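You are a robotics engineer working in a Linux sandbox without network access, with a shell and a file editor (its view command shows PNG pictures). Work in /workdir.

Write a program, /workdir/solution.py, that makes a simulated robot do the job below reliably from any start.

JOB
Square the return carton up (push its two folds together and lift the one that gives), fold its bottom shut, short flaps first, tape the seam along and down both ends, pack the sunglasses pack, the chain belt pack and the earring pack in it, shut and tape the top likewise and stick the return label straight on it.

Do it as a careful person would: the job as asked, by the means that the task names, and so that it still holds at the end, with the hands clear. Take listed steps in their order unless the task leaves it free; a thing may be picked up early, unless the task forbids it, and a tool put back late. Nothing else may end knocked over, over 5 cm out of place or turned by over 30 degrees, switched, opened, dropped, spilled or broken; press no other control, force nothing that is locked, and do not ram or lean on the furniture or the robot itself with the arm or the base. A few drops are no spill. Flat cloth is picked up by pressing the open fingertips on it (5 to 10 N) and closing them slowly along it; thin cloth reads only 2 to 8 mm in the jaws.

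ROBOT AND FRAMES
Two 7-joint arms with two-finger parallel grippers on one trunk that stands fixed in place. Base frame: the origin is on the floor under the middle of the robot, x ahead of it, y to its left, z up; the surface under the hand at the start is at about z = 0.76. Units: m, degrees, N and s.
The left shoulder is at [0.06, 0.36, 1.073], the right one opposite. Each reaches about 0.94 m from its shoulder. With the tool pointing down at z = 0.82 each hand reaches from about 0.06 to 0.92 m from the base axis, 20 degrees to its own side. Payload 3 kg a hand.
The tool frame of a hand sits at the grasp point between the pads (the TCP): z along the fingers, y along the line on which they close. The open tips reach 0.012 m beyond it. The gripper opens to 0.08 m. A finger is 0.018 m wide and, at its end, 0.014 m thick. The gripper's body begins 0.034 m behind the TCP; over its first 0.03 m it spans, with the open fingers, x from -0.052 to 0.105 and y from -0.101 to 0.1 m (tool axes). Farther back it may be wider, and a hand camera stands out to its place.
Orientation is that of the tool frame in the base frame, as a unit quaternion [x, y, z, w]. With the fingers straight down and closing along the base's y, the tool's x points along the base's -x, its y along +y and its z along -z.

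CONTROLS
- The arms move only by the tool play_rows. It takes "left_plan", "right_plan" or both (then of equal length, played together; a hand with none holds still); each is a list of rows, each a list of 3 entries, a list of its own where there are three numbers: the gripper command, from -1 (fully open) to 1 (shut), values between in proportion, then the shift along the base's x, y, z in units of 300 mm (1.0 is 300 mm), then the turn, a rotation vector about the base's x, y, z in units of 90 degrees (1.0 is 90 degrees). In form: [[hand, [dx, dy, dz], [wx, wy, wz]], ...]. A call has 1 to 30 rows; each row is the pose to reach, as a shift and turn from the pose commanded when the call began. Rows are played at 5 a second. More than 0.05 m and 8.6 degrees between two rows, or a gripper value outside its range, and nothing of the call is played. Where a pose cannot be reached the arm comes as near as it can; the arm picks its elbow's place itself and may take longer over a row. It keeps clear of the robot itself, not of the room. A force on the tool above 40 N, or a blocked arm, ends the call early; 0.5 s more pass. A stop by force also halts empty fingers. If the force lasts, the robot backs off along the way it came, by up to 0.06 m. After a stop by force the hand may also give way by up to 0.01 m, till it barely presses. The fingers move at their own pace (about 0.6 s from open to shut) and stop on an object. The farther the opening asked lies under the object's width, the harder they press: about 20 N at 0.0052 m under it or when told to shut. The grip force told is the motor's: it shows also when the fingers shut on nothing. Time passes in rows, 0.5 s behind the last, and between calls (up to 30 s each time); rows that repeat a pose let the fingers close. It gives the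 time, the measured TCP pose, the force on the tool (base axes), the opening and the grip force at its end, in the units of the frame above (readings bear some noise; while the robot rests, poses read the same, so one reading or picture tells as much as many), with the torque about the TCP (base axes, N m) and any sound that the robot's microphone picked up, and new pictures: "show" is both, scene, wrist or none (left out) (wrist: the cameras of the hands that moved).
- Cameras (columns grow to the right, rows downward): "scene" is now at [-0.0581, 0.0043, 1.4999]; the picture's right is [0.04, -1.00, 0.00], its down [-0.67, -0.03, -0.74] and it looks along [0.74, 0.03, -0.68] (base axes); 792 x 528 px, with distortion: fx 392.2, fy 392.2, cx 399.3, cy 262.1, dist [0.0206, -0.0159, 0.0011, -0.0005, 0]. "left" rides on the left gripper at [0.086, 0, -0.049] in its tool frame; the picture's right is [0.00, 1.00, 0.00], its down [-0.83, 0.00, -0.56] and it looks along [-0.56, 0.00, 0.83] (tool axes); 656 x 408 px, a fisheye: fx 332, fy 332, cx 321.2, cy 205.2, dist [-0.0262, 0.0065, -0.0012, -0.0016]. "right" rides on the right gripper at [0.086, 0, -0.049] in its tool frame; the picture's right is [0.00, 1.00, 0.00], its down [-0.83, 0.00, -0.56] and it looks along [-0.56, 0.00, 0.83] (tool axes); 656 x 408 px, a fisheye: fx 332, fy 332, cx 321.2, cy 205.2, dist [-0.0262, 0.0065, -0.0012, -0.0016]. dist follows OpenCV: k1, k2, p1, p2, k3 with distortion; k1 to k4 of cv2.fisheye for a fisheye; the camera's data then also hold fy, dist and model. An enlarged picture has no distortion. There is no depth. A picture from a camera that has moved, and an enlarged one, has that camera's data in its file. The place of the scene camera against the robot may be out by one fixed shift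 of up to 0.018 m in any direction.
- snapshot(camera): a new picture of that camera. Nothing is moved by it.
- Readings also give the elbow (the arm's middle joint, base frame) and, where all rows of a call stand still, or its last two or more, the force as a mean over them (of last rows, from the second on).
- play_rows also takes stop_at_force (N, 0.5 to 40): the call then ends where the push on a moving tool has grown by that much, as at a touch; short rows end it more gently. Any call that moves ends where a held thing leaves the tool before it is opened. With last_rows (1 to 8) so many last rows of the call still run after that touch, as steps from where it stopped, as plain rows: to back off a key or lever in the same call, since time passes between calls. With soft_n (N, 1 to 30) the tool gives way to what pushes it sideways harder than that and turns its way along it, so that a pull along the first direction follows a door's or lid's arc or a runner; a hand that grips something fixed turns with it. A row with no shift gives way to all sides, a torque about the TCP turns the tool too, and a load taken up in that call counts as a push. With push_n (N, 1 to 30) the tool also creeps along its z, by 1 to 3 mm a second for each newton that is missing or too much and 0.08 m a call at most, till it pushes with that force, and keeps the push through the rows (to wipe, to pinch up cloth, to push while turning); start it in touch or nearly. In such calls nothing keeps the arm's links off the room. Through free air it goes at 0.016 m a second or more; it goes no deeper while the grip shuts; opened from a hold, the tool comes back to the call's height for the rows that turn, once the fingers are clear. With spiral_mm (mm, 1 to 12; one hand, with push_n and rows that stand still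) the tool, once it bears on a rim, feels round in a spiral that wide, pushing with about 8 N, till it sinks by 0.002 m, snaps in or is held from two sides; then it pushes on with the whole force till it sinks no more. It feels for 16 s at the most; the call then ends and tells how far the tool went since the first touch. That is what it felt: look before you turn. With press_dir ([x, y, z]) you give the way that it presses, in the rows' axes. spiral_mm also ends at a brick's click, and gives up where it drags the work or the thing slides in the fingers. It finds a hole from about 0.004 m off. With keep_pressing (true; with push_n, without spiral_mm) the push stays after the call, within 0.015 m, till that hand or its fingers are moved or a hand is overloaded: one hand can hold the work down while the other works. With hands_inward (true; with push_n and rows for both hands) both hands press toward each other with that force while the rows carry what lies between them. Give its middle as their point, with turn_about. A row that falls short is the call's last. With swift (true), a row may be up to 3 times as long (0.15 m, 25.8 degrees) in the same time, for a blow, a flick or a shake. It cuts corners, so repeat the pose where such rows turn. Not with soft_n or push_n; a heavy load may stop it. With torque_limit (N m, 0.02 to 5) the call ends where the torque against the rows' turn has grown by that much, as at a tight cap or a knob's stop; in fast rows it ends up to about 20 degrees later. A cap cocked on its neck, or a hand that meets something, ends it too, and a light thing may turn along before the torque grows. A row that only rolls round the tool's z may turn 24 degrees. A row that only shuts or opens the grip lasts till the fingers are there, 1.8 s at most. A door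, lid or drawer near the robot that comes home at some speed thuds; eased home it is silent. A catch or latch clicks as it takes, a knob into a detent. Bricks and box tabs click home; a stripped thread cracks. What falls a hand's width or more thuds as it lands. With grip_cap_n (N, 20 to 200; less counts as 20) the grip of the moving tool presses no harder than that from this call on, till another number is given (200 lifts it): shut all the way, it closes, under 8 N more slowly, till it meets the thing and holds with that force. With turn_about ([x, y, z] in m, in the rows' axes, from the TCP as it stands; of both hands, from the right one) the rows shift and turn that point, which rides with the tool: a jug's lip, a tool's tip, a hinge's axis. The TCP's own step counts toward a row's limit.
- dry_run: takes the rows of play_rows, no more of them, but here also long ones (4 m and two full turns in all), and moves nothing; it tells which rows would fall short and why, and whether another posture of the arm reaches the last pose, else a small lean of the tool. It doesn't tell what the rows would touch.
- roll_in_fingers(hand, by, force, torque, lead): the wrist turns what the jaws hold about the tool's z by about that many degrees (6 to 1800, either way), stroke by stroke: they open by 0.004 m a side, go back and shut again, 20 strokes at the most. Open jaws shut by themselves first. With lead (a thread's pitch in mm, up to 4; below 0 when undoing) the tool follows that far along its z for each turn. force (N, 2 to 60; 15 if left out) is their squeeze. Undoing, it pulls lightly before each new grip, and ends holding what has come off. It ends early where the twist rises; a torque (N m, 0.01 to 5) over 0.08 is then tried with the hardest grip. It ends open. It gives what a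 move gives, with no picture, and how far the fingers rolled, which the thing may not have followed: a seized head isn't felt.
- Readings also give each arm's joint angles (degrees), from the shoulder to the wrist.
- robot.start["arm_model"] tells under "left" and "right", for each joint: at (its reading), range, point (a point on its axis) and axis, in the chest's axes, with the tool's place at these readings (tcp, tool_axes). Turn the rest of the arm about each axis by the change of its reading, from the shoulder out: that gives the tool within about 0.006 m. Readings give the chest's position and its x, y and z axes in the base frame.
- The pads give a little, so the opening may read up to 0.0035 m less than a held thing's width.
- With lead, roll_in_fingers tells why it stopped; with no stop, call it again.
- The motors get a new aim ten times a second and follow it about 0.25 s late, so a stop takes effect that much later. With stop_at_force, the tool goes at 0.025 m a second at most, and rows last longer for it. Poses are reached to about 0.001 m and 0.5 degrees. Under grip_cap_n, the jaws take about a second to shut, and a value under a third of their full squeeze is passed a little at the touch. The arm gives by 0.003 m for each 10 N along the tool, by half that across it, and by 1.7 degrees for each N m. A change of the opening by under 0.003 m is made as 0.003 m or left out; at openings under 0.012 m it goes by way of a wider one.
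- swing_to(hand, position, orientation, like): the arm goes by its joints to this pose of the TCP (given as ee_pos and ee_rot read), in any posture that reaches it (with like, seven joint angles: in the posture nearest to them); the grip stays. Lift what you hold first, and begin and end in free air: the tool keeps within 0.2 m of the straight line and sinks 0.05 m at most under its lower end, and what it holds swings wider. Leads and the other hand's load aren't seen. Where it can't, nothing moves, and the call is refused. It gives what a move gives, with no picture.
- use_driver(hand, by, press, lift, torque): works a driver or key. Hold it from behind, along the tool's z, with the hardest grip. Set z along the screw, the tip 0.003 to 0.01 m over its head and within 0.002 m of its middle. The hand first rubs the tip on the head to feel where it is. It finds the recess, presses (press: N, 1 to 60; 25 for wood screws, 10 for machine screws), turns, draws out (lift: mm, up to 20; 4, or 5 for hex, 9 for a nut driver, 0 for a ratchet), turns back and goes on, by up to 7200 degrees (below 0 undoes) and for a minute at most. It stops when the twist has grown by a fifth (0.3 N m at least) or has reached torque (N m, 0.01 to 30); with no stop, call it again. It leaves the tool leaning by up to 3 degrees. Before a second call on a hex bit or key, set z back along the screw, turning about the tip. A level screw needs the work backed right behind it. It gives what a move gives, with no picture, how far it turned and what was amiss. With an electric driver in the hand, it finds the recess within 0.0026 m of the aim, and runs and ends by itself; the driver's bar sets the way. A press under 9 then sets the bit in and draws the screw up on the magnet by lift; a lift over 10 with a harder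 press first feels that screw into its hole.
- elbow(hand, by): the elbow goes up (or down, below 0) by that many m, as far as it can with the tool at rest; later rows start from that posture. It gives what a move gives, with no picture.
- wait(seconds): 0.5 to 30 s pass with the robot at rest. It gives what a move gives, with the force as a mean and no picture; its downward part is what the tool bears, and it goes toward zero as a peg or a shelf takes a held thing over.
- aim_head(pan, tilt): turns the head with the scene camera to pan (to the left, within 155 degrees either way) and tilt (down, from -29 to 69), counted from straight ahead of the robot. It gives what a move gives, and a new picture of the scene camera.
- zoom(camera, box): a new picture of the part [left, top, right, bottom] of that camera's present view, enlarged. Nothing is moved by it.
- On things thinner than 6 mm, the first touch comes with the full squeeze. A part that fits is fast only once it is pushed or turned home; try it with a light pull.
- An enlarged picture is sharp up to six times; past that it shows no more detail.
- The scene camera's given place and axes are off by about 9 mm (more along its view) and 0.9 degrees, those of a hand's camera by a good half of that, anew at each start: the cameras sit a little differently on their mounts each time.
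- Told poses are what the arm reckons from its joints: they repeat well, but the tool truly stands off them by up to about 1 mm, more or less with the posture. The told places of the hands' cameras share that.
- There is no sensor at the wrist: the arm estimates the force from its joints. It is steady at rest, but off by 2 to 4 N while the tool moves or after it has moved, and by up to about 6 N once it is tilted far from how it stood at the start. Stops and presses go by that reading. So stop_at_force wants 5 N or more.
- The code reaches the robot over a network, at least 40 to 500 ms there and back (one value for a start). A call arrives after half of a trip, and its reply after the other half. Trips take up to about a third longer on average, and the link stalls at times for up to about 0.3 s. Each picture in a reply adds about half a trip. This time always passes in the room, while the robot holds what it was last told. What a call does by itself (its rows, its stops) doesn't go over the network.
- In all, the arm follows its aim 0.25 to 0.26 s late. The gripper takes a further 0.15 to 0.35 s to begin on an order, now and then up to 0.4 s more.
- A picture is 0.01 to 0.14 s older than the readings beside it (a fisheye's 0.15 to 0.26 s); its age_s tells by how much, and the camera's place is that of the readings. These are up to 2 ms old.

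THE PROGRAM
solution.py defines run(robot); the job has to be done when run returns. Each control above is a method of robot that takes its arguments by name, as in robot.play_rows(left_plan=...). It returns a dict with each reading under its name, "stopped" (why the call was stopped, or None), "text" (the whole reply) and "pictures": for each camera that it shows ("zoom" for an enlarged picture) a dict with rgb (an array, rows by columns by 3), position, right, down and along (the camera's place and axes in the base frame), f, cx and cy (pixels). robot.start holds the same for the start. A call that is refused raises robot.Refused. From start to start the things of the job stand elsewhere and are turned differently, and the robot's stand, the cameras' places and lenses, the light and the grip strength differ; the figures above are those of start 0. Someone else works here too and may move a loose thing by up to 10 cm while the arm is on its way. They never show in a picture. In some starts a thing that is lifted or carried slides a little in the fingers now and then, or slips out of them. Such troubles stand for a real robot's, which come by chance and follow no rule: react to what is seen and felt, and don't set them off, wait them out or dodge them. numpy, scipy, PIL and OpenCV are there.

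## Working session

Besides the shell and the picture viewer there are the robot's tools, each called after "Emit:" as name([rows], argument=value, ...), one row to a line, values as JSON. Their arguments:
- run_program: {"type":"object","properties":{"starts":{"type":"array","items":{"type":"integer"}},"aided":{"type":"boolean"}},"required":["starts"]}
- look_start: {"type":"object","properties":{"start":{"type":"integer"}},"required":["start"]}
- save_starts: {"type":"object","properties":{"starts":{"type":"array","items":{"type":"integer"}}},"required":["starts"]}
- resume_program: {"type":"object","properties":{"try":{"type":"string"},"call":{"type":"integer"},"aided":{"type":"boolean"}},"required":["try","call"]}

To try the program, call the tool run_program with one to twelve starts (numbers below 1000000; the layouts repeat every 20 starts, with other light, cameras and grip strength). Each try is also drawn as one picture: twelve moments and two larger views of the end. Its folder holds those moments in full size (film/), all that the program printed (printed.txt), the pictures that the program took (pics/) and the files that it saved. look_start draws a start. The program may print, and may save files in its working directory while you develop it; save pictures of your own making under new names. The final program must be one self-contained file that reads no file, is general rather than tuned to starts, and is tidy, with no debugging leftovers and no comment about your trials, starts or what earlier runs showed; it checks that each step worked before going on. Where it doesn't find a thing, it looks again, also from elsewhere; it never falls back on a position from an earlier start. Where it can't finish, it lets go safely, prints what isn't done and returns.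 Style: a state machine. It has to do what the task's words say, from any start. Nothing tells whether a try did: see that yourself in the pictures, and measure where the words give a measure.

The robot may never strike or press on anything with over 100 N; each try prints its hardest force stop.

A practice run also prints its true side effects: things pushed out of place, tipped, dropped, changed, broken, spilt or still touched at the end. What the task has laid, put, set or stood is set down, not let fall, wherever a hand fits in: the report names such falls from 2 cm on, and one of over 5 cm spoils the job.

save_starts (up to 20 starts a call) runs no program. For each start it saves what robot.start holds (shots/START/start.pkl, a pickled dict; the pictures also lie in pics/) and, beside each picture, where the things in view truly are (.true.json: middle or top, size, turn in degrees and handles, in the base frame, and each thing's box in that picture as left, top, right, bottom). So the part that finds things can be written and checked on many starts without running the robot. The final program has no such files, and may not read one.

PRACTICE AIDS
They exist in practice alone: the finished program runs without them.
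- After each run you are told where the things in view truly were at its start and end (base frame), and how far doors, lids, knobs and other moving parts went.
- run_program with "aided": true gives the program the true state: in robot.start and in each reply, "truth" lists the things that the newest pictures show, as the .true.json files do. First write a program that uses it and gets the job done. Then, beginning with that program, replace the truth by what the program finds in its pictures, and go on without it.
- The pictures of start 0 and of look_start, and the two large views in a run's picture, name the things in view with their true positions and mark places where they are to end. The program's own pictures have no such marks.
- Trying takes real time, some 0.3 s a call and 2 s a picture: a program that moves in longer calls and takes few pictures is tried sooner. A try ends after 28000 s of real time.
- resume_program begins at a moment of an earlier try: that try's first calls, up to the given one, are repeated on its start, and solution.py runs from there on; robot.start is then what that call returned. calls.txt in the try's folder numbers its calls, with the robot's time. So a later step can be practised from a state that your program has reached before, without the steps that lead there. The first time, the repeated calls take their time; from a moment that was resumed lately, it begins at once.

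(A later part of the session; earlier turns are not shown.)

```bash
cd /workdir && cat src/c_arms.py src/d_ways.py
```

```text
class Arms:
    """Moves the hands: along given ways by rows, and from one way to the next by planned swings."""

    PARKED = np.radians([-10, -25, 0, 115, 0, 90, 0])
    WORTH = (-190, 10, 30, 60), (-590, 11, 33, 36)

    def __init__(self, robot):
        self.robot, self.last = robot, robot.start
        chest = np.array(robot.start["chest position"])
        self.chains = {h: Chain(robot.start["arm_model"][h], chest) for h in SIDES}
        self.aim = {h: self.pose(h).opened(min(0.08, self.opening(h))) for h in SIDES}
        self.load = {h: np.zeros((0, 3)) for h in SIDES}
        self.obstacles = {}

    def pose(self, h):
        return Pose(self.last[h + "_ee_pos"], Rot.from_quat(self.last[h + "_ee_rot"]).as_matrix())

    def joints(self, h):
        return np.radians(self.last[h + "_joint angles"])

    def opening(self, h):
        return self.last[h + "_opening"]

    def holds(self, h):
        return self.last[h + "_gripper_force"] > 3 and self.opening(h) > 0.00015

    def call(self, control, **arguments):
        self.last = {**self.last, "stopped": None, **getattr(self.robot, control)(**arguments)}
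        if self.last["stopped"]:
            self.settle(*SIDES)
        return self.last

    def settle(self, *hands):
        for h in hands:
            self.aim[h] = self.pose(h).opened(self.aim[h].jaws)

    def move(self, left=None, right=None, step=0.045, spin=8.0, hold=0, feel=False, **options):
        """Leads one hand or both through poses. With feel, a stop is told (False) and is no trouble."""
        ways = {h: w if isinstance(w, list) else [w] for h, w in zip(SIDES, (left, right)) if w is not None}
        rows = {h: [self.aim[h]] for h in ways}
        for leg in range(max(map(len, ways.values()))):
            goals = {h: w[min(leg, len(w) - 1)] for h, w in ways.items()}
            count = max(len(refine([rows[h][-1], goals[h]], step, spin)) - 1 for h in ways)
            for h, goal in goals.items():
                start = rows[h][-1]
                goal = goal.opened(start.jaws) if goal.jaws is None else goal
                rows[h] += [start.toward(goal, (k + 1) / count) for k in range(count)]
        rows = {h: r[1:] + r[-1:] * hold for h, r in rows.items()}
        total = len(next(iter(rows.values())))
        calls = math.ceil(total / 30)
        for c in range(calls):
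            part = {h: r[c * total // calls:(c + 1) * total // calls] for h, r in rows.items()}
            self.call("play_rows", **{h + "_plan": [self.row(h, q) for q in r] for h, r in part.items()}, **options)
            self.aim.update({h: r[-1] for h, r in part.items()})
            short = [h for h in ways if not self.aim[h].near(self.pose(h), 0.018, 6)]
            if self.last["stopped"] or short:
                self.settle(*ways)
                if feel and self.last["stopped"]:
                    return False
                raise Trouble(self.last["stopped"] or f"the {short[0]} hand fell short")
        return True

    def row(self, h, q):
        w = Rot.from_matrix(q.R @ self.aim[h].R.T).as_rotvec() / (math.pi / 2)
        return [float(np.clip(1 - q.jaws / 0.04, -1, 1)), ((q.p - self.aim[h].p) / 0.3).tolist(), w.tolist()]

    def grip(self, hold=0, **jaws):
        self.move(**{h: self.aim[h].opened(j) for h, j in jaws.items()}, hold=hold)

    def postures(self, h, ways):
        """The best few ways to do one of the given ways: (comfort, index of the way, postures along it)."""
        chain, found = self.chains[h], []
        for index, way in enumerate(ways):
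            track, worst = chain.follow(np.r_[[self.joints(h)], chain.seeds(way[0])], way)
            if len(worst):
                ease = worst.min(1)
                if "flaps" in self.obstacles:
                    links = chain.balls(track.reshape(-1, 7))[:, 4:10].reshape(len(track), -1, 6, 3)
                    ease = np.minimum(ease, 10 + 1000 * (distance(links, [self.obstacles["flaps"]]) - chain.RADII[4:10]).min((0, 2)))
                rank = np.interp(ease, *self.WORTH) - 1.5 * np.abs(track[0] - self.joints(h)).sum(1)
                found += [(rank[k], ease[k], index, track[:, k]) for k in np.argsort(-rank)[:8]]
        return sorted(found, key=lambda f: -f[0])[:12]

    def plan(self, **ways):
        """Postures for one hand or both, each given a list of ways to choose from; gives their comfort too."""
        chain, options = self.chains["left"], {}
        for h in SIDES:
            found = self.postures(h, ways[h]) if h in ways else [(99, 99, None, self.joints(h)[None])]
            options[h] = [(*f, self.chains[h].balls(f[3][np.linspace(0, len(f[3]) - 1, 8).round().astype(int)]))
                          for f in found]
        best = (-math.inf, -math.inf, None)
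        for left, right in itertools.product(*options.values()):
            room = 500 * chain.room(left[4], right[4], slice(2, None), slice(2, None)).min() - 5
            rank = min(left[0], right[0], np.interp(room, *self.WORTH)) + 0.05 * (left[0] + right[0])
            if rank > best[0]:
                choice = {h: (f[2], f[3][0]) for h, f in zip(SIDES, (left, right)) if h in ways}
                best = (rank, min(left[1], right[1], room), choice)
        return best[1:]

    def first(self, choices, enough=10):
        """The first of these choices of ways that is comfortable enough; failing that, the most comfortable one."""
        tried = []
        for choice in choices:
            tried.append((self.plan(**choice)[0], choice))
            if tried[-1][0] >= enough:
                break
        return max(tried, key=lambda t: t[0])[1]

    def bring(self, **ways):
        """Takes the hands to where their ways begin, and tells for each which of its ways it is to go."""
        _, choice = self.plan(**ways)
        if choice is None:
            raise Trouble("a pose is out of reach")
        chosen = {h: ways[h][index] for h, (index, _) in choice.items()}
        jaws = {h: w[0].jaws for h, w in chosen.items() if w[0].jaws not in (None, self.aim[h].jaws)}
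        self.go(**{h: posture for h, (_, posture) in choice.items()})
        self.move(**{h: w[0] for h, w in chosen.items()}, hold=2 if jaws else 0)
        return chosen

    def park(self, *hands):
        self.go(**{h: self.PARKED for h in hands})

    def go(self, **postures):
        """Swings the arms to these postures, first the one whose way is free."""
        while postures:
            routes = {h: self.route(h, q) for h, q in postures.items()}
            free = {h: routes[h][0] + min(0, self.apart(h, q[None])[0] - 0.05) for h, q in postures.items()}
            h = max(free, key=free.get)
            other = SIDES[h == "left"]
            if free[h] < -0.015 and other in postures and np.abs(self.joints(other) - self.PARKED).max() > 0.1:
                h, routes[other] = other, self.route(other, self.PARKED)
            else:
                del postures[h]
            for q in routes[h][1]:
                self.swing(h, q)

    def apart(self, h, q):
        """The room between one arm in these postures and the other as it stands."""
        chain, other = self.chains[h], SIDES[h == "left"]
        return chain.room(chain.balls(q), self.chains[other].balls(self.joints(other)[None]), slice(2, None))

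    def clearance(self, h, q):
        chain = self.chains[h]
        balls = chain.balls(q)
        room = np.minimum(self.apart(h, q) - 0.04, chain.comfort(q)[:, [3, 5]].min(1) / 500 + 0.03)
        p, R = chain.forward(q)[:2]
        balls = np.concatenate([balls, p[:, None] + self.load[h] @ R.transpose(0, 2, 1)], 1)
        radii = np.r_[chain.RADII, [0.025] * len(self.load[h])]
        return np.minimum(room, (distance(balls[:, 3:], self.obstacles.values()) - radii[3:]).min(1))

    def route(self, h, posture):
        """Postures to swing through so that nothing is touched, and by how much that is missed (0: not at all)."""
        chain, start = self.chains[h], self.joints(h)

        def raised(q, lift):
            pose = chain.pose(q)
            inward = unit((chain.shoulder - pose.p) * (X + Y)) * lift * 0.4
            outward = np.linalg.norm((chain.shoulder - pose.p)[:2]) < 0.5
            return [chain.solve(q[None], pose.shifted(Z * lift + (0 if outward else inward)), 10)[0][0]] if lift else []

        def miss(stops):
            q = np.concatenate([np.linspace(a, b, 12) for a, b in zip([start, *stops], [*stops, posture])])
            room, places = self.clearance(h, q), chain.forward(q)[0]
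            ends = [room[k] + 0.15 * np.linalg.norm(places - places[k], axis=1) for k in (0, -1)]
            lack = np.minimum(0.0, room - np.minimum(0.04, np.minimum(*ends)) + 0.008)
            return lack.min() + lack.mean()

        def bridged(lift):
            a, b = (raised(q, lift)[0] for q in (start, posture))
            ends = chain.pose(a).p, chain.pose(b).p
            between = [chain.solve(q[None], Pose(p, chain.pose(q).R), 8)[0][0]
                       for q, p in zip(np.linspace(a, b, 4)[1:3], np.linspace(*ends, 4)[1:3])]
            return [a, *between, b]

        lifts = (0, 0), (0, 0.1), (0.1, 0), (0.1, 0.1), (0.2, 0.2), (0.3, 0.3)
        stops = max([*([*raised(start, first), *raised(posture, last)] for first, last in lifts), bridged(0.1), bridged(0.2)],
                    key=lambda s: miss(s) - 0.001 * len(s))
        best, chance = miss(stops), np.random.default_rng(0)
        if best < -0.004:
            stops = np.array(max(bridged(0.1), bridged(0.2), key=miss))
            best = miss(stops)
            for size in np.tile([0.08, 0.2, 0.4], 150):
                step = chance.normal(0, size, (4, 7)) * (chance.random((4, 1)) < 0.5) * (chance.random(7) < 0.5)
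                trial = np.clip(stops + step, *(chain.limits + [0.1, -0.1]).T)
                if miss(trial) > best + 0.0005:
                    best, stops = miss(trial), trial
                if best > -0.002:
                    break
        return best, [*stops, posture]

    def swing(self, h, posture, splits=2):
        chain, start = self.chains[h], self.joints(h)
        p, R = chain.forward(np.linspace(start, posture, 9))[:2]
        if np.abs(posture - start).max() < 0.02:
            return
        bent = np.linalg.norm(p - np.linspace(p[0], p[-1], 9), axis=1).max() > 0.17
        if not splits or not (bent or p[:, 2].min() < min(p[0, 2], p[-1, 2]) - 0.04):
            try:
                self.call("swing_to", hand=h, position=p[-1].tolist(), like=np.degrees(posture).tolist(),
                          orientation=Rot.from_matrix(R[-1]).as_quat().tolist())
            except self.robot.Refused:
                if not splits:
                    if self.apart(h, np.linspace(start, posture, 9)).min() < 0.02:
                        raise Trouble("the arms are in each other's way") from None
                    self.move(**{h: [Pose(*pose) for pose in zip(p[2::2], R[2::2])]}, step=0.03)
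                    return
            else:
                self.settle(h)
                if self.last["stopped"]:
                    raise Trouble(self.last["stopped"])
                return
        self.swing(h, (start + posture) / 2, splits - 1)
        self.swing(h, posture, splits - 1)


# The carton's frame: origin on the table under its middle, x along the seam to the left, y toward the robot.
LENGTH, WIDTH, WALL, CARD, FLAP, SLOT = 0.22, 0.16, 0.101, 0.0035, 0.0815, 0.0022
OUTS = X, -X, Y, -Y
RIM = {"bottom": 0.182, "top": 0.103}
SHUT, TAPING_YAW = 88, 112
FINGER, PAD, REACH = 0.00875, 0.014, 0.775
HAND_HULL = np.array([*itertools.product((-0.019, 0.019), np.linspace(-0.102, 0.102, 11), (-0.034, -0.075, -0.115)),
                      *itertools.product((-FINGER, FINGER), (-0.055, 0.055), (0.012, -0.015)),
                      *itertools.product((-0.052, 0.11), (-0.015, 0.015), (-0.05, -0.08)),
                      *itertools.product((-0.04, 0.04), (-0.04, 0.04), (-0.15, -0.23))])
FLAT_HULL = np.array([[x, y, 0.005] for x in np.linspace(-0.19, 0.19, 9) for y in np.linspace(-0.131, 0.131, 7)])
PACKS = {"sunglasses": (0.15, 0.055, 0.04), "chain belt": (0.095, 0.056, 0.036), "earring": (0.075, 0.052, 0.028)}
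LABEL, FEEDER = (0.114, 0.076), 0.075

# The tape gun's frame: x from the handle to the roller, z up as it lies.
GUN_HEIGHT, GUN_TAIL, HANDLE_Y = 0.029, -0.132, -0.0175
ROLL, ROLLER, ROLLER_RADIUS = np.array([0.0363, 0.0095, 0]), np.array([0.14, -0.051, 0]), 0.0125
GUN_GRIP = Pose([-0.047, HANDLE_Y, -0.002], axes([sin(28), 0, -cos(28)], X))
GUN_BLOCKS = (((0.031, 0.008), (0.053, 0.053, 0.058)), ((-0.09, HANDLE_Y), (0.065, 0.012, 0.046)),
              ((0.11, -0.035), (0.04, 0.03, 0.058)))
GUN_RESTS = (Pose(Z * GUN_HEIGHT), Pose(Z * 0.026, turn(X, 180)), Pose(Z * 0.045, turn(Y, -6.6) @ turn(X, 90)),
             *(Pose(Z * 0.0542, turn(Y, nose) @ turn(X, -90)) * Pose(-ROLL) for nose in np.linspace(-21.6, 50.7, 19)))


class Flap:
    """One of the four upper flaps. Its angle counts from upright, and grows as it is folded in."""

    def __init__(self, out, rim):
        self.out, self.along = np.asarray(out, float), np.cross(Z, out)
        self.long = abs(out[1]) > 0.5
        self.span = LENGTH if self.long else WIDTH
        self.hinge = self.out * ((WIDTH if self.long else LENGTH) + CARD) / 2 + Z * (rim - CARD * (not self.long))

    def radial(self, angle):
        return Z * cos(angle) - self.out * sin(angle)

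    def normal(self, angle):
        return self.out * cos(angle) + Z * sin(angle)

    def at(self, angle, radius, depth=CARD / 2):
        return self.hinge + radius * self.radial(angle) + depth * self.normal(angle)

    def leaf(self, angle):
        corner = np.array([CARD / 2, self.span / 2 - SLOT, 0])
        return block(-corner, corner + Z * FLAP, Pose(self.hinge, axes(self.radial(angle), self.normal(angle))))


def touch(point, normal, z, x, jaws):
    """The hand with the foremost edge or corner of its finger ends on a point of a face."""
    R = axes(z, x)
    lead = np.sign(np.round(-np.asarray(normal) @ R, 3))
    return tip(point - R @ (lead * [FINGER, jaws / 2 + PAD, 0]), z, x, jaws)


def leaning(out, lean):
    return -out * sin(lean) - Z * cos(lean)


def both_rolls(way):
    return [way, [pose.reversed() for pose in way]]


def diamond(opening):
    """The length of the diagonal between the folds, and its angles with the short and the long wall."""
    length = math.sqrt(LENGTH ** 2 + WIDTH ** 2 + 2 * LENGTH * WIDTH * cos(opening))
    long = math.degrees(math.asin(WIDTH * sin(opening) / length))
    return length, opening - long, long


def on_fold(side, opening, tilt, jaws, squeeze):
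    """A hand on its fold of the opening carton. Frame: x from the left fold to the right one, z to the upper walls."""
    length, *angles = diamond(opening)
    upper, lower = angles if side == "left" else angles[::-1]
    z, y = np.array([sin(tilt), -cos(tilt)]), np.array([cos(tilt), sin(tilt)])
    up, down = np.array([-sin(upper), cos(upper)]), np.array([-sin(lower), -cos(lower)])
    if tilt >= 90 - lower:
        outer = np.linalg.solve([down, up], [CARD, CARD - jaws * (up @ y)])
    else:
        past = CARD * down + 0.002 * z
        outer = np.linalg.solve([y, up], [CARD * (down @ y), CARD - jaws * (up @ y)])
        outer = past if tilt < 45 or (outer - past) @ z < 0 else outer
    a, b = outer + y * jaws / 2
    s = 1 if side == "left" else -1
    return tip([s * (a + squeeze - length / 2), 0, b], [s * z[0], 0, z[1]], -Y, jaws)


def pitched(pose, degrees):
    """The hand tilted about its closing line, on the corner of its fingers that then leads."""
    corner = math.copysign(FINGER, degrees)
    return pose.turned(pose.R[:, 1], -degrees, pose * [corner, 0, 0.012]).shifted(-pose.R[:, 0] * corner * bool(degrees))


def squaring_way(side, flat, stand, pitch=0):
    """From the folds of the flat carton up into the air, and round so that its bottom flaps point up."""
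    s = 1 if side == "left" else -1
    tilt, height = (12, 0.0035) if side == "left" else (16, 0.009)
    across = s * X * cos(tilt) + Z * sin(tilt)
    beside = flat * tip(Z * height - s * X * 0.202 + 0.04 * across, leaning(-s * X, tilt), -Y, 0.08)
    pushed = beside.shifted(s * flat.R[:, 0] * 0.018)
    way = [beside.shifted(Z * 0.09), beside.shifted(Z * 0.02), beside, pushed, pushed.shifted(Z * 0.025 * (s < 0))]
    for opening, tilts, jaws, height, nose, roll, squeeze, share in (
            (20, (20, 22), 0.08, 0.04, 5, 0, 0.003, 0), (30, (28, 26), 0.06, 0.06, 3, 0, 0.002, 0),
            (45, (38, 32), 0.04, 0.1, 0, 0, 0.002, 0.1), (60, (50, 42), 0.025, 0.14, 0, 0, 0.001, 0.4),
            (62, (70, 60), 0.025, 0.18, 0, 0, 0.001, 0.8), (66, (90, 90), 0.025, 0.23, 0, 0, 0.001, 1),
            (68, (90, 90), 0.025, 0.23, 0, 45, 0.001, 1), (70, (90, 90), 0.025, 0.22, 0, 90, 0.001, 1)):
        frame = flat.toward(stand, share) * Pose(Z * height, turn(Y, -nose) @ turn(X, -roll))
        way.append(frame * on_fold(side, opening, tilts[s < 0], jaws, squeeze))
    return [pitched(pose, pitch) for pose in way[:-3]] + way[-3:]


def standing_fold(side, stand, opening, height):
    return stand * Pose(Z * height, turn(X, -90)) * on_fold(side, opening, 90, 0.025, 0.001)


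def prefold_way(flap, start, camera):
    """Shut fingers bend a short flap far in, so that it stays low, and leave."""
    def on(angle):
        tilt = max(42, 8 - angle)
        radius = 0.044 + PAD * (1 if angle + tilt < 90 else -1)
        return touch(flap.at(angle, radius) + 0.025 * camera, flap.normal(angle), leaning(flap.out, tilt), camera, 0)

    near = on(start).shifted(flap.out * 0.035)
    out = on(65).shifted(Z * 0.02)
    return [near.shifted(flap.out * 0.03 + Z * 0.05), near, *map(on, np.linspace(start, 127, 14)), on(110), on(90),
            on(75), out, out.back(0.09)]


def spread_way(flap, most, lean, camera):
    """Open fingers reach in behind an upright flap and bend it outward."""
    def on(angle):
        return touch(flap.at(angle, 0.06, -CARD / 2), -flap.normal(angle), leaning(flap.out, lean), camera * flap.out, 0.06)

    inside = on(0).shifted(-flap.out * (0.012 + 0.022 * sin(lean)))
    arc = [on(a) for a in np.linspace(-max(lean, 10), -most, 7)]
    return [inside.shifted(Z * 0.07 + flap.out * 0.05), inside.shifted(Z * 0.05), inside, *arc, *arc[-2:1:-1], arc[2].shifted(Z * 0.09)]


def holder(rim, side, angle, lift=0.0):
    """Open fingers on the ends of both short flaps, close by one long flap."""
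    point = Flap(X, rim).at(angle, FLAP - 0.002)
    return tip(side * 0.05 + Z * (point[2] + lift), -Z, side, min(0.08, 2 * point[0] + 0.007))


def pinch(flap, end, angle, jaws, inset=0.018):
    """The hand at one end of a long flap, with the flap between its pads."""
    radial = flap.radial(angle)
    return Pose(flap.at(angle, 0.069, 0) + end * (LENGTH / 2 - inset),
                axes(-end * cos(10) - radial * sin(10), radial), jaws)


def straddle(rim, angle, lift=0.0, lean=52):
    """The left fingers on both long flaps, near the left end."""
    point = Flap(Y, rim).at(angle, 0.068)
    return touch(X * 0.07 + Z * (point[2] + lift), Z, leaning(X, lean), -X, min(0.08, 2 * point[1]))


def end_grip(out, roll, pitch, height, gap, jaws):
    """The finger ends on an end wall, rolled about a level axle at this height. They grip up to a pitch of 15 degrees."""
    point = out * (LENGTH / 2 + CARD + gap) + Z * math.copysign(FINGER, pitch)
    return Pose(Z * height, turn(X, roll)) * touch(point, out, leaning(out, 90 - pitch), -Z, jaws)


def taping(top, x, up, lean):
    """The tape gun with its roller's axle at x, up over the carton's top, and its handle leaning to the left."""
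    return Pose(X * x + Z * (top + up), axes(Y, leaning(X, lean))) * Pose(-ROLLER)


def laying_out(roll):
    """The gun hangs by its tail; its roller trails on the table till it lies right side up, and it is pushed home."""
    stations = [(0.09, 0.33, 10), (0.09, 0.266, 45), (-0.06, 0.249, 40)]
    stations += [(0.032 - 0.284 * cos(a) + 0.029 * sin(a), 0.284 * sin(a) + 0.029 * (cos(a) - 1), 10 + a / 2) for a in range(55, -1, -11)]
    return [Pose([x, HANDLE_Y, up], axes(leaning(-X, lean), roll * X)) for x, up, lean in (*stations, (GUN_TAIL, 0, 10))]


def on_roll(gun, pitch, roll):
    """The hand across the roll of the gun that stands on its edge, in the gun's frame."""
    out = turn(Z, pitch) @ gun.R[2]
    return Pose(ROLL + 0.038 * out, axes(-out, roll * np.cross(Z, out)), 0.08)


def righting(gun, grip):
    """The gun is stood on the same edge, tilted till it must come down right side up, and left. Frame: the gun as it will lie."""
    foot = -gun.R[2] * (gun.p[2] - TABLE) - Z * GUN_HEIGHT
    stand, *tilted = (grip.turned(np.cross(gun.R[2], Z), angle, foot).opened(None) for angle in (90, 78, 66, 56, 46))
    return [stand.shifted(Z * 0.1), stand.shifted(Z * 0.02), stand, *tilted, tilted[-1].back(0.06), tilted[-1].back(0.06).shifted(Z * 0.1)]


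class Loose:
    """Where a thing on the table is gripped (best first) and where it is pressed on to slide it. Frame: on the table under it."""

    def __init__(self, grips, outline, top, size, turns):
        self.grips, self.outline, self.top, self.size, self.turns = grips, np.array(outline), top, size, turns

    @classmethod
    def pack(cls, size):
        grips = [Pose(Z * (size[2] - 0.003), turn(X, tilt) @ axes(leaning(-roll * X, 15), roll * X), 0.08)
                 for tilt in (0, 8, -8) for roll in (1, -1)]
        outline = [[x * size[0], y * size[1], 0.02] for x in np.linspace(-0.5, 0.5, 7) for y in (-0.5, 0.5)]
        return cls(grips, outline, 0 * Z, size, range(-45, 46, 15))

    @classmethod
    def gun(cls, up):
        grips = [Pose([GUN_TAIL, up * HANDLE_Y, GUN_HEIGHT], axes(leaning(-roll * X, lean), roll * X), 0.05)
                 for lean in (10, 35) for roll in (1, -1)]
        outline = [ROLL + 0.055 * heading(a) for a in range(0, 360, 30)] + [ROLLER + 0.012 * X, [-0.152, HANDLE_Y, 0]]
        return cls(grips, np.array(outline) * [1, up, 1] + Z * 0.02, ROLL * [1, up, 1], (0.08, 0.08, 0.0545), [0])

    def pressed(self, yaw, lean):
        """The finger ends on its top, as far apart as they fit on it."""
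        length, width, height = self.size
        spread = min((length - 0.026) / (abs(sin(yaw)) + 1e-6), (width - 0.022) / (abs(cos(yaw)) + 1e-6), 0.08)
        return touch(self.top + Z * (height - 0.002), Z, leaning(heading(yaw), lean), heading(yaw), spread - PAD)


def viewpoint(target, out, height):
    """The open hand whose camera looks at the target from so far out and above it."""
    R = axes(-out - Z * height, out) @ axes([-0.56, 0, 0.83], [0.83, 0, 0.56]).T
    return Pose(target + out + Z * height - R @ [0.086, 0, -0.049], R, 0.08)


def laying(hand, slot, camera):
    """The hand above the open carton and in it, at its left end (slot 1), its right end or its middle."""
    tilt = 25 * slot if slot else -10 * (hand == "left")
    put = Pose([0.06 * slot, 0, 0.056 if slot else 0.046], turn(Y, -tilt) @ axes(leaning(-camera * Y, 15), camera * Y))
    return [put.shifted(Z * 0.2), put]


def on_tab(x, up, camera, jaws=0.0):
    """The hand on the label's free end (frame: the flat label, x from that end to the other), one finger above it."""
    return tip(X * x + Z * up, leaning(-X, 40), camera * Y, jaws)


def peeling(camera):
    """Round the end that stands over the feeder, and up till the label is off."""
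    return [on_tab(-0.08, 0.07, camera, 0.04), on_tab(-0.06, -0.002, camera, 0.04), on_tab(-0.032, -0.002, camera, 0.04),
            on_tab(-0.032, 0.016, camera, 0.04), on_tab(-0.02, 0.046, camera), on_tab(-0.004, 0.076, camera), on_tab(0, 0.16, camera)]


def sticking(camera):
    """The label comes down on its far end and is rolled flat from there."""
    return [on_tab(x, up, camera) for x, up in ((-0.001, 0.13), (-0.001, 0.085), (-0.001, 0.074), (-0.023, 0.043), (-0.032, 0.018))]


def smoothing():
    """The backs of the finger ends hold the label's far end, and then press it down spot by spot."""
    spots = [(x, 0.046) for x in np.linspace(0.047, -0.047, 6)] + [(x, 0) for x in (-0.038, 0, 0.038)]
    stations = [(0.13, 0.06, 0.022), *((0.047, up, 0.022) for up in (0.02, -0.003, 0.008)),
                *((x, up, jaws) for x, jaws in spots for up in (0.008, -0.003, -0.003, 0.008)), (0.05, 0.06, 0)]
    return [touch(X * x + Z * up, Z, leaning(X, 52), -X, jaws) for x, up, jaws in stations]
```

```bash
cd /workdir && sed -n 297,450p src/h_job.py
```

```text
    def both(self, way, part, **options):
        self.arms.move(**{h: way[h][part] for h in SIDES}, **options)

    def square(self):
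        """Pushes the folds together, lifts the carton as it opens, bends it past square and stands it bottom up."""
        arms, flat = self.arms, self.at["flat carton"]
        stand, goal = placed(*self.place, -95), placed(*self.place, -68)

        def ways():
            choices = [{h: [squaring_way(h, self.at["flat carton"], stand, pitch * (h == "left"))
                            + [standing_fold(h, stand, 130, 0.135), standing_fold(h, goal, 90, 0.13)]] for h in SIDES}
                       for pitch in (0, -12, 12)]
            return arms.first(choices, 20)

        way = self.approach("flat carton", ways)
        if not self.at["flat carton"].near(flat, 0.015, 6):
            return "make_room"
        for part, step in ((1, 0.025), (2, 0.005), (slice(3, 5), 0.005), (slice(5, -2), 0.014)):
            self.both(way, part, step=step, spin=5)
        stages = [(stand, opening, 0.14) for opening in (75, 90, 105, 120, 131, 131, 131, 120, 105, 90)]
        stages += [(stand.toward(goal, share), 90, 0.14) for share in (0.25, 0.5, 0.75, 1)] + [(goal, 90, 0.131)]
        arms.move(**{h: [standing_fold(h, *stage) for stage in stages] for h in SIDES}, step=0.014, hold=1)
        arms.move(**{h: [arms.aim[h].back(0.04), arms.aim[h].back(0.06).shifted(Z * 0.1)] for h in SIDES}, step=0.025)
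        del self.at["flat carton"]
        self.expect(goal * placed(0, 0, 142, 0), 0, 0)
        return "check_square"

    def check_square(self):
        if not self.search("carton") or abs(self.eyes.skew) > 15:
            return "survey"
        self.tick("square the carton up")
        return "fold_short"

    def carry(self, ways, goal):
        """Both hands close in on the carton, move it and leave it. A way has three poses before the hold and two after."""
        way = self.approach("carton", ways)
        self.both(way, slice(1, 3), step=0.025)
        self.both(way, 3, step=0.004, hold=1)
        self.both(way, slice(4, -3), step=0.02, spin=6)
        self.both(way, -3, step=0.006, hold=1)
        self.expect(goal)
        self.both(way, slice(-2, None), step=0.025)

    def end_way(self, out, jaws, goal, stages):
        """A hand on an end wall; each stage tells the share of the way to the goal, and roll, pitch and height."""
        def at(stage, gap):
            return self.box.toward(goal, stage[0]) * end_grip(out, *stage[1:], gap, jaws)

        return [at(stages[0], 0.04).shifted(Z * 0.08), at(stages[0], 0.025), at(stages[0], 0.006),
                *(at(stage, -0.0035) for stage in stages), at(stages[-1], 0.015), at(stages[-1], 0.03).shifted(Z * 0.12)]

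    def aligned(self):
        return self.box.near(placed(*self.place, TAPING_YAW), 0.02, 8)

    def align(self):
        """Slides the carton by its end walls to where it is taped."""
        goal = placed(*self.place, TAPING_YAW)
        choices = [[(share, 180, -pitch, self.rim - 0.023) for share in (0, 0.2, 0.4, 0.6, 0.8, 0.95, 1)] for pitch in (15, 35, 50)]
        self.carry(lambda: self.arms.first(({h: [self.end_way(out, 0.07, goal, stages)] for h, out in zip(SIDES, (X, -X))}
                                            for stages in choices), 0), goal)
        self.see("carton")
        return "hold_shut"

    def turn_round(self):
        """Gives the shut carton half a turn in two goes, with a fingertip pressed on each of two opposite corners of its top."""
        def way(sign):
            def on(share, lift):
                frame = self.box.toward(goal, share)
                out = sign * heading(90 + 0.5 * wrap(azimuth(frame.R @ corner) - 90))
                return touch(frame * (sign * corner + Z * (self.top + lift)), Z, leaning(out, 15), out, 0)

            return [on(0, 0.08), on(0, 0.03), on(0, 0.008), *(on(s, -0.0035) for s in np.linspace(0, 1, 17)), on(1, 0.02), on(1, 0.08)]

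        for yaw in (TAPING_YAW + 88, TAPING_YAW)[self.box.yaw < 80:]:
            goal = placed(*self.place, yaw)
            corner = max((np.array([x, y, 0]) for x in (-0.095, 0.095) for y in (-0.066, 0.066)),
                         key=lambda c: self.box.toward(goal, 0.5).R @ c @ heading(100))
            self.carry(lambda: {"left": [way(1)], "right": [way(-1)]}, goal)
            self.see("carton")
        return "hold_shut"

    def flip(self):
        """Turns the carton over between the hands: it swivels on the left fingertips and the right hand rolls it."""
        axle, goal = 0.08, placed(self.place[0], self.place[1] - 0.03, 72)
        stages = [(0, 0, 15, self.top - axle), (0, 0, 15, 0.17), (0.4, 45, 10, 0.19), (0.6, 90, 2, 0.19), (0.6, 90, -2, 0.19),
                  (0.8, 135, -10, 0.19), (1, 189, -15, 0.16), (1, 189, -15, axle + 0.015), (1, 187, -15, axle + 0.002)]
        self.carry(lambda: {"left": [self.end_way(X, 0, goal, [(stage[0], 180, -15, stage[3]) for stage in stages])],
                            "right": [self.end_way(-X, 0.07, goal, [(stage[0], sense * stage[1], *stage[2:]) for stage in stages])
                                      for sense in (1, -1)]}, goal)
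        return "check_flip"

    def check_flip(self):
        """Whether the carton now shows its open top or still its shut bottom."""
        def suppose(end):
            self.end, self.eyes.rim, self.eyes.skew = end, RIM[end], 0.0
            self.expect(None, *[SHUT * (end == "bottom")] * 2)
            return self.eyes.nearby("carton", views)[0]

        views = self.eyes.take(self.box.p + Z * 0.1, 0.26)
        suppose(max(RIM, key=suppose))
        self.see("carton")
        return "spread" if self.end == "top" else "flip"

    # The flaps

    def fold_short(self):
        arms, flaps = self.arms, dict(zip(SIDES, (Flap(X, self.rim), Flap(-X, self.rim))))

        def ways():
            return arms.first(({h: [self.within(prefold_way(flaps[h], min(0, angle), camera))] for h, angle in zip(SIDES, self.eyes.angles)}
                               for camera in (Y, -Y)), math.inf)

        way = self.approach("carton", ways)
        self.both(way, 1, step=0.03)
        self.both(way, slice(2, -1), step=0.012)
        self.both(way, -1)
        self.expect(short=58)
        self.see("carton", (0, 1))
        return "fold_long" if self.eyes.angles[:2].min() > 45 else "fold_short"

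    def fold_long(self):
        """One hand holds the short flaps down while the other lays a long flap over them; then both long flaps are creased."""
        arms, ends = self.arms, {"left": X, "right": -X}

        def rest(side):
            return self.eyes.angles[2 if side[1] > 0 else 3]

        def pinch_ways(h, side):
            def rolled(angles, jaws=0.0, inset=0.018, over=0.0):
                flap = Flap(side, self.rim)
                return self.within([pinch(flap, ends[h], a, jaws, inset).shifted(over * flap.normal(a)) for a in angles])

            return both_rolls(rolled([rest(side)], 0.045, -0.06) + rolled([rest(side)], 0.045) + rolled(np.linspace(rest(side), 60, 11))
                              + rolled((65, 69, 71, 71, 71, 58, 46, 35)) + rolled([35], 0.03) + rolled([35], 0.03, -0.035)
                              + rolled([30], 0, -0.035, 0.03) + rolled([30], 0, 0.006, 0.03)
                              + rolled((35, 45, 55, 65, 75, 82, 86, 86, 86, 70, 50, 35), 0, 0.006, PAD + 0.002)
                              + rolled([35], 0, -0.07, 0.03))

        def holding(side):
            return [self.within([holder(self.rim, -side, 60, 0.1), holder(self.rim, -side, 60, 0.02)]
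                                + [holder(self.rim, -side, a) for a in (*range(60, 93, 4), 92)])]

        def ease(side):
            second = max((found[1] for found in arms.postures("right", pinch_ways("right", -side))), default=-math.inf)
            return rest(side) > 20, min(arms.plan(left=pinch_ways("left", side), right=holding(side))[0], second)

        def nip(h):
            arms.grip(**{h: 0}, hold=3)
            if not arms.holds(h):
                raise Trouble("the flap is not between the fingers")

        if self.eyes.angles[2:].min() > 28:
            self.tick(f"fold the {self.end} shut")
            return "align"
```

```bash
cd /workdir && cat src/b_chain.py && cat dev/fake.py && cat dev/mk.sh && cat dev/brief.sh
```

```text
class Chain:
    """Kinematics of one arm, for many postures at once."""

    HAND = np.array([[0, 0, -0.21], [0, 0, -0.14], [0, 0.07, -0.07], [0, -0.07, -0.07], [0, 0, -0.07], [0.096, 0, -0.069],
                     [0, 0.02, -0.01], [0, -0.02, -0.01]])
    RADII = np.array([70, 70, 65, 65, 65, 60, 55, 50, 55, 50, 48, 40, 40, 45, 25, 20, 20]) / 1000

    def __init__(self, model, chest):
        self.q0 = np.radians(model["at"])
        self.limits = np.radians(model["range"])
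        self.points = np.array(model["point"]) + chest
        self.axes = np.array([unit(a) for a in model["axis"]])
        self.tcp = np.array(model["tcp"]) + chest
        self.tool = Rot.from_matrix(np.array(model["tool_axes"]).T).as_matrix()
        self.skews = [np.cross(np.eye(3), a) for a in self.axes]
        self.shoulder = self.points[0]

    def forward(self, q):
        R, t = np.tile(np.eye(3), (len(q), 1, 1)), np.zeros((len(q), 3))
        points, ways = [], []
        for i, K in enumerate(self.skews):
            points.append(R @ self.points[i] + t)
            ways.append(R @ self.axes[i])
            d = (q[:, i] - self.q0[i])[:, None, None]
            R = R @ (np.eye(3) + np.sin(d) * K + (1 - np.cos(d)) * (K @ K))
            t = points[-1] - R @ self.points[i]
        return R @ self.tcp + t, R @ self.tool, np.stack(points, 1), np.stack(ways, 1)

    def pose(self, posture):
        p, R = self.forward(posture[None])[:2]
        return Pose(p[0], R[0])

    def solve(self, q, pose, rounds):
        """The postures nearest to q that reach the pose, and by how much each misses it."""
        middle, half = self.limits.mean(1), np.ptp(self.limits, axis=1) / 2
        for left in range(rounds, -1, -1):
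            p, R, points, ways = self.forward(q)
            e = np.c_[pose.p - p, 0.3 * Rot.from_matrix(pose.R @ R.transpose(0, 2, 1)).as_rotvec()]
            if not left:
                return q, np.linalg.norm(e, axis=1)
            Jt = np.concatenate([np.cross(ways, p[:, None] - points), 0.3 * ways], 2)
            J = Jt.transpose(0, 2, 1)
            ease = -0.05 * ((q - middle) / half) ** 9 * (left > 2)
            e = e - (J @ ease[..., None])[..., 0]
            dq = ease + (Jt @ np.linalg.solve(J @ Jt + 1e-4 * np.eye(6), e[..., None]))[..., 0]
            dq *= np.minimum(1, 0.35 / (np.abs(dq).max(1, keepdims=True) + 1e-9))
            q = np.clip(q + dq, *self.limits.T)

    def balls(self, q):
        """Centres of the balls that stand for the arm: base, shoulder, upper arm, elbow, forearm, wrist, hand."""
        p, R, at, ways = self.forward(q)
        forearm = ways[:, 4] * np.sign(self.axes[4] @ (self.points[4] - self.points[3]))
        arm = [at[:, 0] - 0.14 * Z, at[:, 0], (at[:, 0] + at[:, 2]) / 2, at[:, 2], at[:, 3],
               at[:, 4] - 0.28 * forearm, at[:, 4] - 0.15 * forearm, at[:, 4] + 0.05 * ways[:, 5], at[:, 4]]
        return np.concatenate([np.stack(arm, 1), p[:, None] + self.HAND @ R.transpose(0, 2, 1)], 1)

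    def room(self, a, b, these=slice(None), those=slice(None)):
        d = np.linalg.norm(a[..., these, None, :] - b[..., None, those, :], axis=-1)
        return (d - self.RADII[these, None] - self.RADII[those]).min((-1, -2))

    def comfort(self, q):
        """How far postures are from joint limits, singularities, the arm itself and the table, in degrees."""
        balls, degrees = self.balls(q), np.degrees(q)
        trunk = np.linalg.norm(balls[:, 4:, :2] - [-0.05, 0], axis=2) - self.RADII[4:] - 0.13
        return np.stack([np.degrees(np.minimum(q - self.limits[:, 0], self.limits[:, 1] - q)).min(1),
                         degrees[:, 5] - 8, degrees[:, 3] - 32,
                         500 * self.room(balls, balls, slice(7, None), slice(0, 3)),
                         1000 * (balls[:, 3:10, 2] - self.RADII[3:10] - TABLE - 0.05).min(1), 500 * trunk.min(1)], 1)

    def seeds(self, pose):
        aim = math.radians(azimuth(pose.back(0.2).p - self.shoulder))
        shoulders = [(0, 0.2, 0), (0, -0.5, 0)] + [(s * a, b, -s * a) for s in (1, -1)
                                                   for a, b in ((0.8, 0.5), (1.2, 1.0), (1.0, -0.7))]
        return np.array([[aim + a, b, c, 2.1, e, 1.2, g] for a, b, c in shoulders
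                         for e in (-1.6, 0, 1.6) for g in (-2.8, -0.8, 1.2)])

    def follow(self, q, poses):
        """Leads postures along a way; gives those that get through, as (way, posture, joint), and their comfort."""
        track, worst = [], np.full((len(q), 6), 60.0)
        for k, pose in enumerate(refine(poses, 0.12, 25)):
            q, miss = self.solve(q, pose, 4 if k else 22)
            good = miss < 0.004
            q, worst, track = q[good], worst[good], [t[good] for t in track]
            if not len(q):
                break
            track.append(q)
            worst = np.minimum(worst, self.comfort(q))
        return np.array(track), worst
"""kinematic dry run of the whole job on a layout"""
import sys,pickle,os,time
sys.path.insert(0,'/workdir/dev')
from truth import things
os.chdir('/tmp')
exec(compile(''.join(open('/workdir/src/'+f).read() for f in sorted(os.listdir('/workdir/src'))),'/tmp/all.py','exec'))
LOW=int(os.environ.get('LOW',12))
class Fake:
    class Refused(Exception): pass
    def __init__(s,n):
        s.start=pickle.load(open(f'/workdir/shots/{n}/start.pkl','rb')); s.r=dict(s.start); s.r['text']=''
        s.C={h:Chain(s.start['arm_model'][h],np.array([0,0,1.073])) for h in SIDES}
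        s.q={h:np.radians(s.start[h+'_joint angles']) for h in SIDES}; s.t=0; s.low=(99,''); s.n=0; s.cmd={}
        s.out()
        for h in SIDES: s.cmd[h]=s.pose(h)
        s.start={**s.start,**s.r}
    def pose(s,h):
        p,R=s.C[h].forward(s.q[h][None])[:2]; return Pose(p[0],R[0])
    def out(s):
        s.r=dict(s.r); s.n+=1
        for h in SIDES:
            P=s.pose(h); s.r[h+'_ee_pos']=P.p; s.r[h+'_ee_rot']=Rot.from_matrix(P.R).as_quat(); s.r[h+'_joint angles']=np.degrees(s.q[h]); s.r[h+'_gripper_force']=20
        s.r['time']=s.t
        return s.r
    def check(s):
        for h in SIDES:
            c=s.C[h].comfort(s.q[h][None])[0]; s.low=min(s.low,(c.min(),h[0]+'J64stb'[c.argmin()]))
        b=[s.C[h].balls(s.q[h][None]) for h in SIDES]
        s.low=min(s.low,(500*s.C['left'].room(*b,slice(2,None),slice(2,None))[0]-5,'arms'))
    def wait(s,seconds): return s.out()
    def play_rows(s,left_plan=None,right_plan=None,**k):
        plans={h:p for h,p in zip(SIDES,(left_plan,right_plan)) if p}; c0=dict(s.cmd)
        for i in range(len(next(iter(plans.values())))):
            for h,p in plans.items():
                s.cmd[h]=Pose(c0[h].p+0.3*np.array(p[i][1]),Rot.from_rotvec(np.array(p[i][2])*math.pi/2).as_matrix()@c0[h].R)
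                s.q[h]=s.C[h].solve(s.q[h][None],s.cmd[h],3)[0][0]
            s.check(); s.t+=0.2
        s.t+=0.9
        return s.out()
    def swing_to(s,hand,position,orientation,like):
        s.t+=1.5+np.abs(np.radians(like)-s.q[hand]).max()/0.9
        s.q[hand]=np.radians(like); s.cmd[hand]=s.pose(hand); return s.out()
class Sh:
    def __init__(s,pose): s.pose=pose
class Eyes:
    def __init__(s,arms): s.T=things(N%20); s.at={}; s.sizes=dict(PACKS); s.rim=RIM['bottom']; s.skew=0; s.angles=np.zeros(4); s.strips=0; s.rng=np.random.default_rng(N); s.moved=set(); s.arms=arms
    def glance(s,*h): return []
    def take(s,*a): return []
    def calibrate(s,v): pass
    def accept(s,name,shape): s.at[name]=shape.pose
    def look(s,name,flaps=()):
        if N>=20 and name not in s.moved and s.rng.random()<(.04 if name=='carton' else .3) and name!='label':
            s.moved.add(name); p=s.at[name]; d=heading(s.rng.uniform(0,360))*s.rng.uniform(.05,float(os.environ.get('MOVE',.06))); a=s.rng.uniform(-30,30); s.at[name]=p.turned(Z,a,p.p).shifted(d); MOVED.append(f'{name[:4]}@{STATE[0]}{np.round(d[:2]*100).astype(int)}{a:.0f}')
        return 1
    def locate(s,*a): return 1
    def nearby(s,*a): return (s.rim<.15,None)
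    def taped(s,spots,v): return np.array([1]*5+[s.strips%2==0]*2,bool)
    def inside(s,name,v): return JOB.slot
    def paper(s,*a): return np.zeros(3)
    def anywhere(s,name,*a):
        if name=='flat carton': c=s.T['return carton']; b=placed(*(np.array(c['centre'])+0.08*heading(c['yaw']))[:2],c['yaw'])
        elif name=='gun': g=s.T.get('blue tape gun') or dict(centre=s.at['flat carton'].p+[0.06,-0.31,0],yaw=12); b=placed(*g['centre'][:2],g['yaw'],TABLE+GUN_HEIGHT)
        elif name=='label': p=s.T['return label']; b=placed(*p['centre'][:2],p['yaw']+90,TABLE+FEEDER)
        else: p=s.T[name+' pack']; b=placed(*p['centre'][:2],p['yaw']+90)
        return 1,Sh(b)
MOVED=[]; STATE=['']
_route=Arms.route; _unload=Job.unload
def unload(self,h):
    if 'carton' in self.at: self.slot=int(round((self.box.inv()*self.arms.aim[h].p)[0]/.07))
    _unload(self,h)
Job.unload=unload
_rg=Job.run_gun
def rg(self):
    r=_rg(self); self.eyes.strips+=1; return r
Job.run_gun=rg
def one(n):
    global N,JOB; N=n; R=Fake(n%20); job=JOB=Job(R); state='survey'; o=[]; MOVED.clear(); misses=[]; seq=[]
    def route(self,h,posture):
        r=_route(self,h,posture); misses.append(r[0]); return r
    Arms.route=route; t0=time.time()
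    while state and len(seq)<80:
        R.low=(99,''); s0=STATE[0]=state; misses.clear(); seq.append(state)
        try: state=getattr(job,state)()
        except Trouble as e:
            import traceback; o.append(f'{s0}.{job.end[0]} FAIL {e} '+'>'.join(f'{f.name}:{f.lineno}' for f in traceback.extract_tb(e.__traceback__)[1:4]))
            if sum('FAIL' in k for k in o)>1: break
            job.interrupted,state=job.interrupted if state=='review' else state,'review'
        if R.low[0]<LOW or min(misses,default=0)<-0.01: o.append(f'{s0}.{job.end[0]} '+(f'{R.low[0]:.0f}{R.low[1]}' if R.low[0]<LOW else '')+(f' m{min(misses)*100:.0f}' if min(misses,default=0)<-0.01 else ''))
    if os.environ.get('SAY'): o.append(' '.join(seq))
    if os.environ.get('ONLY'): o=[k for k in o if 'FAIL' in k or k.startswith(tuple(os.environ['ONLY'].split()))]
    return f'{n:2d} t={R.t:.0f} n={R.n} s={len(seq)} {[m for m in MOVED if m[:4] in ("cart","gun@","flat")]} '+' | '.join(o)
if __name__=='__main__':
    import multiprocessing as mp
    with mp.Pool(2) as p:
        for l in p.imap(one,[int(a) for a in sys.argv[1:]] or range(20)): print(l,flush=True)
#!/bin/bash
# mk.sh RESUME_PKL STOP [START] [extra.py]
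cd /workdir
{ cat src/*.py dev/devrun.py
echo "RESUME='$1'; STOP='$2'; START='$3'"; [ -n "$4" ] && cat $4; } > solution.py
python3 -m py_compile solution.py
#!/bin/bash
# brief.sh RUNPREFIX: troubles, weak fits and state sequence
for d in /workdir/runs/$1*; do echo "## $(basename $d) $(tail -1 $d/log.txt | cut -c1-150)"
grep "^==" $d/log.txt | awk '{print $2}' | sed 's/check_gun//; s/check_square//; s/check_flip//; s/check_tape//; s/hold_shut/h/; s/run_gun/G/; s/turn_round/t/; s/fold_long/fl/; s/fold_short/fs/; s/make_room/mr/; s/spread/sp/; s/check_label/cl/' | grep . | tr '\n' ' '; echo
grep -v "^==" $d/log.txt | sed 's/^ *//' | python3 -c "
import sys,re
for l in sys.stdin:
    m=re.match(r'\d+ (locate|anywhere) .*? (0\.\d\d)',l); e=re.search(r'err \[ *(\S+) +(\S+?) *\] (\S+)',l); o=re.search(r'off \[ *(\S+) +(\S+?) *\] (\S+)',l)
    if m and float(m[2])>=${2:-0.38} and not (e and (max(abs(float(e[1])),abs(float(e[2])))>3.5 or abs(float(e[3]))>2.5)) and not (o and (max(abs(float(o[1])),abs(float(o[2])))>12 or abs(float(o[3]))>14)) and 'tilt' not in l: continue
    if re.match(r'\d+ (calibrate|in_hand 1 0\.[3-9]|taped \[1 1 1 1 1 (0 0|1 1)\]|inside -?\d)',l) or l.startswith('refused swing_to it found no way'): continue
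    print('  ',l.rstrip()[:135])
" | head -${3:-25}; done
```

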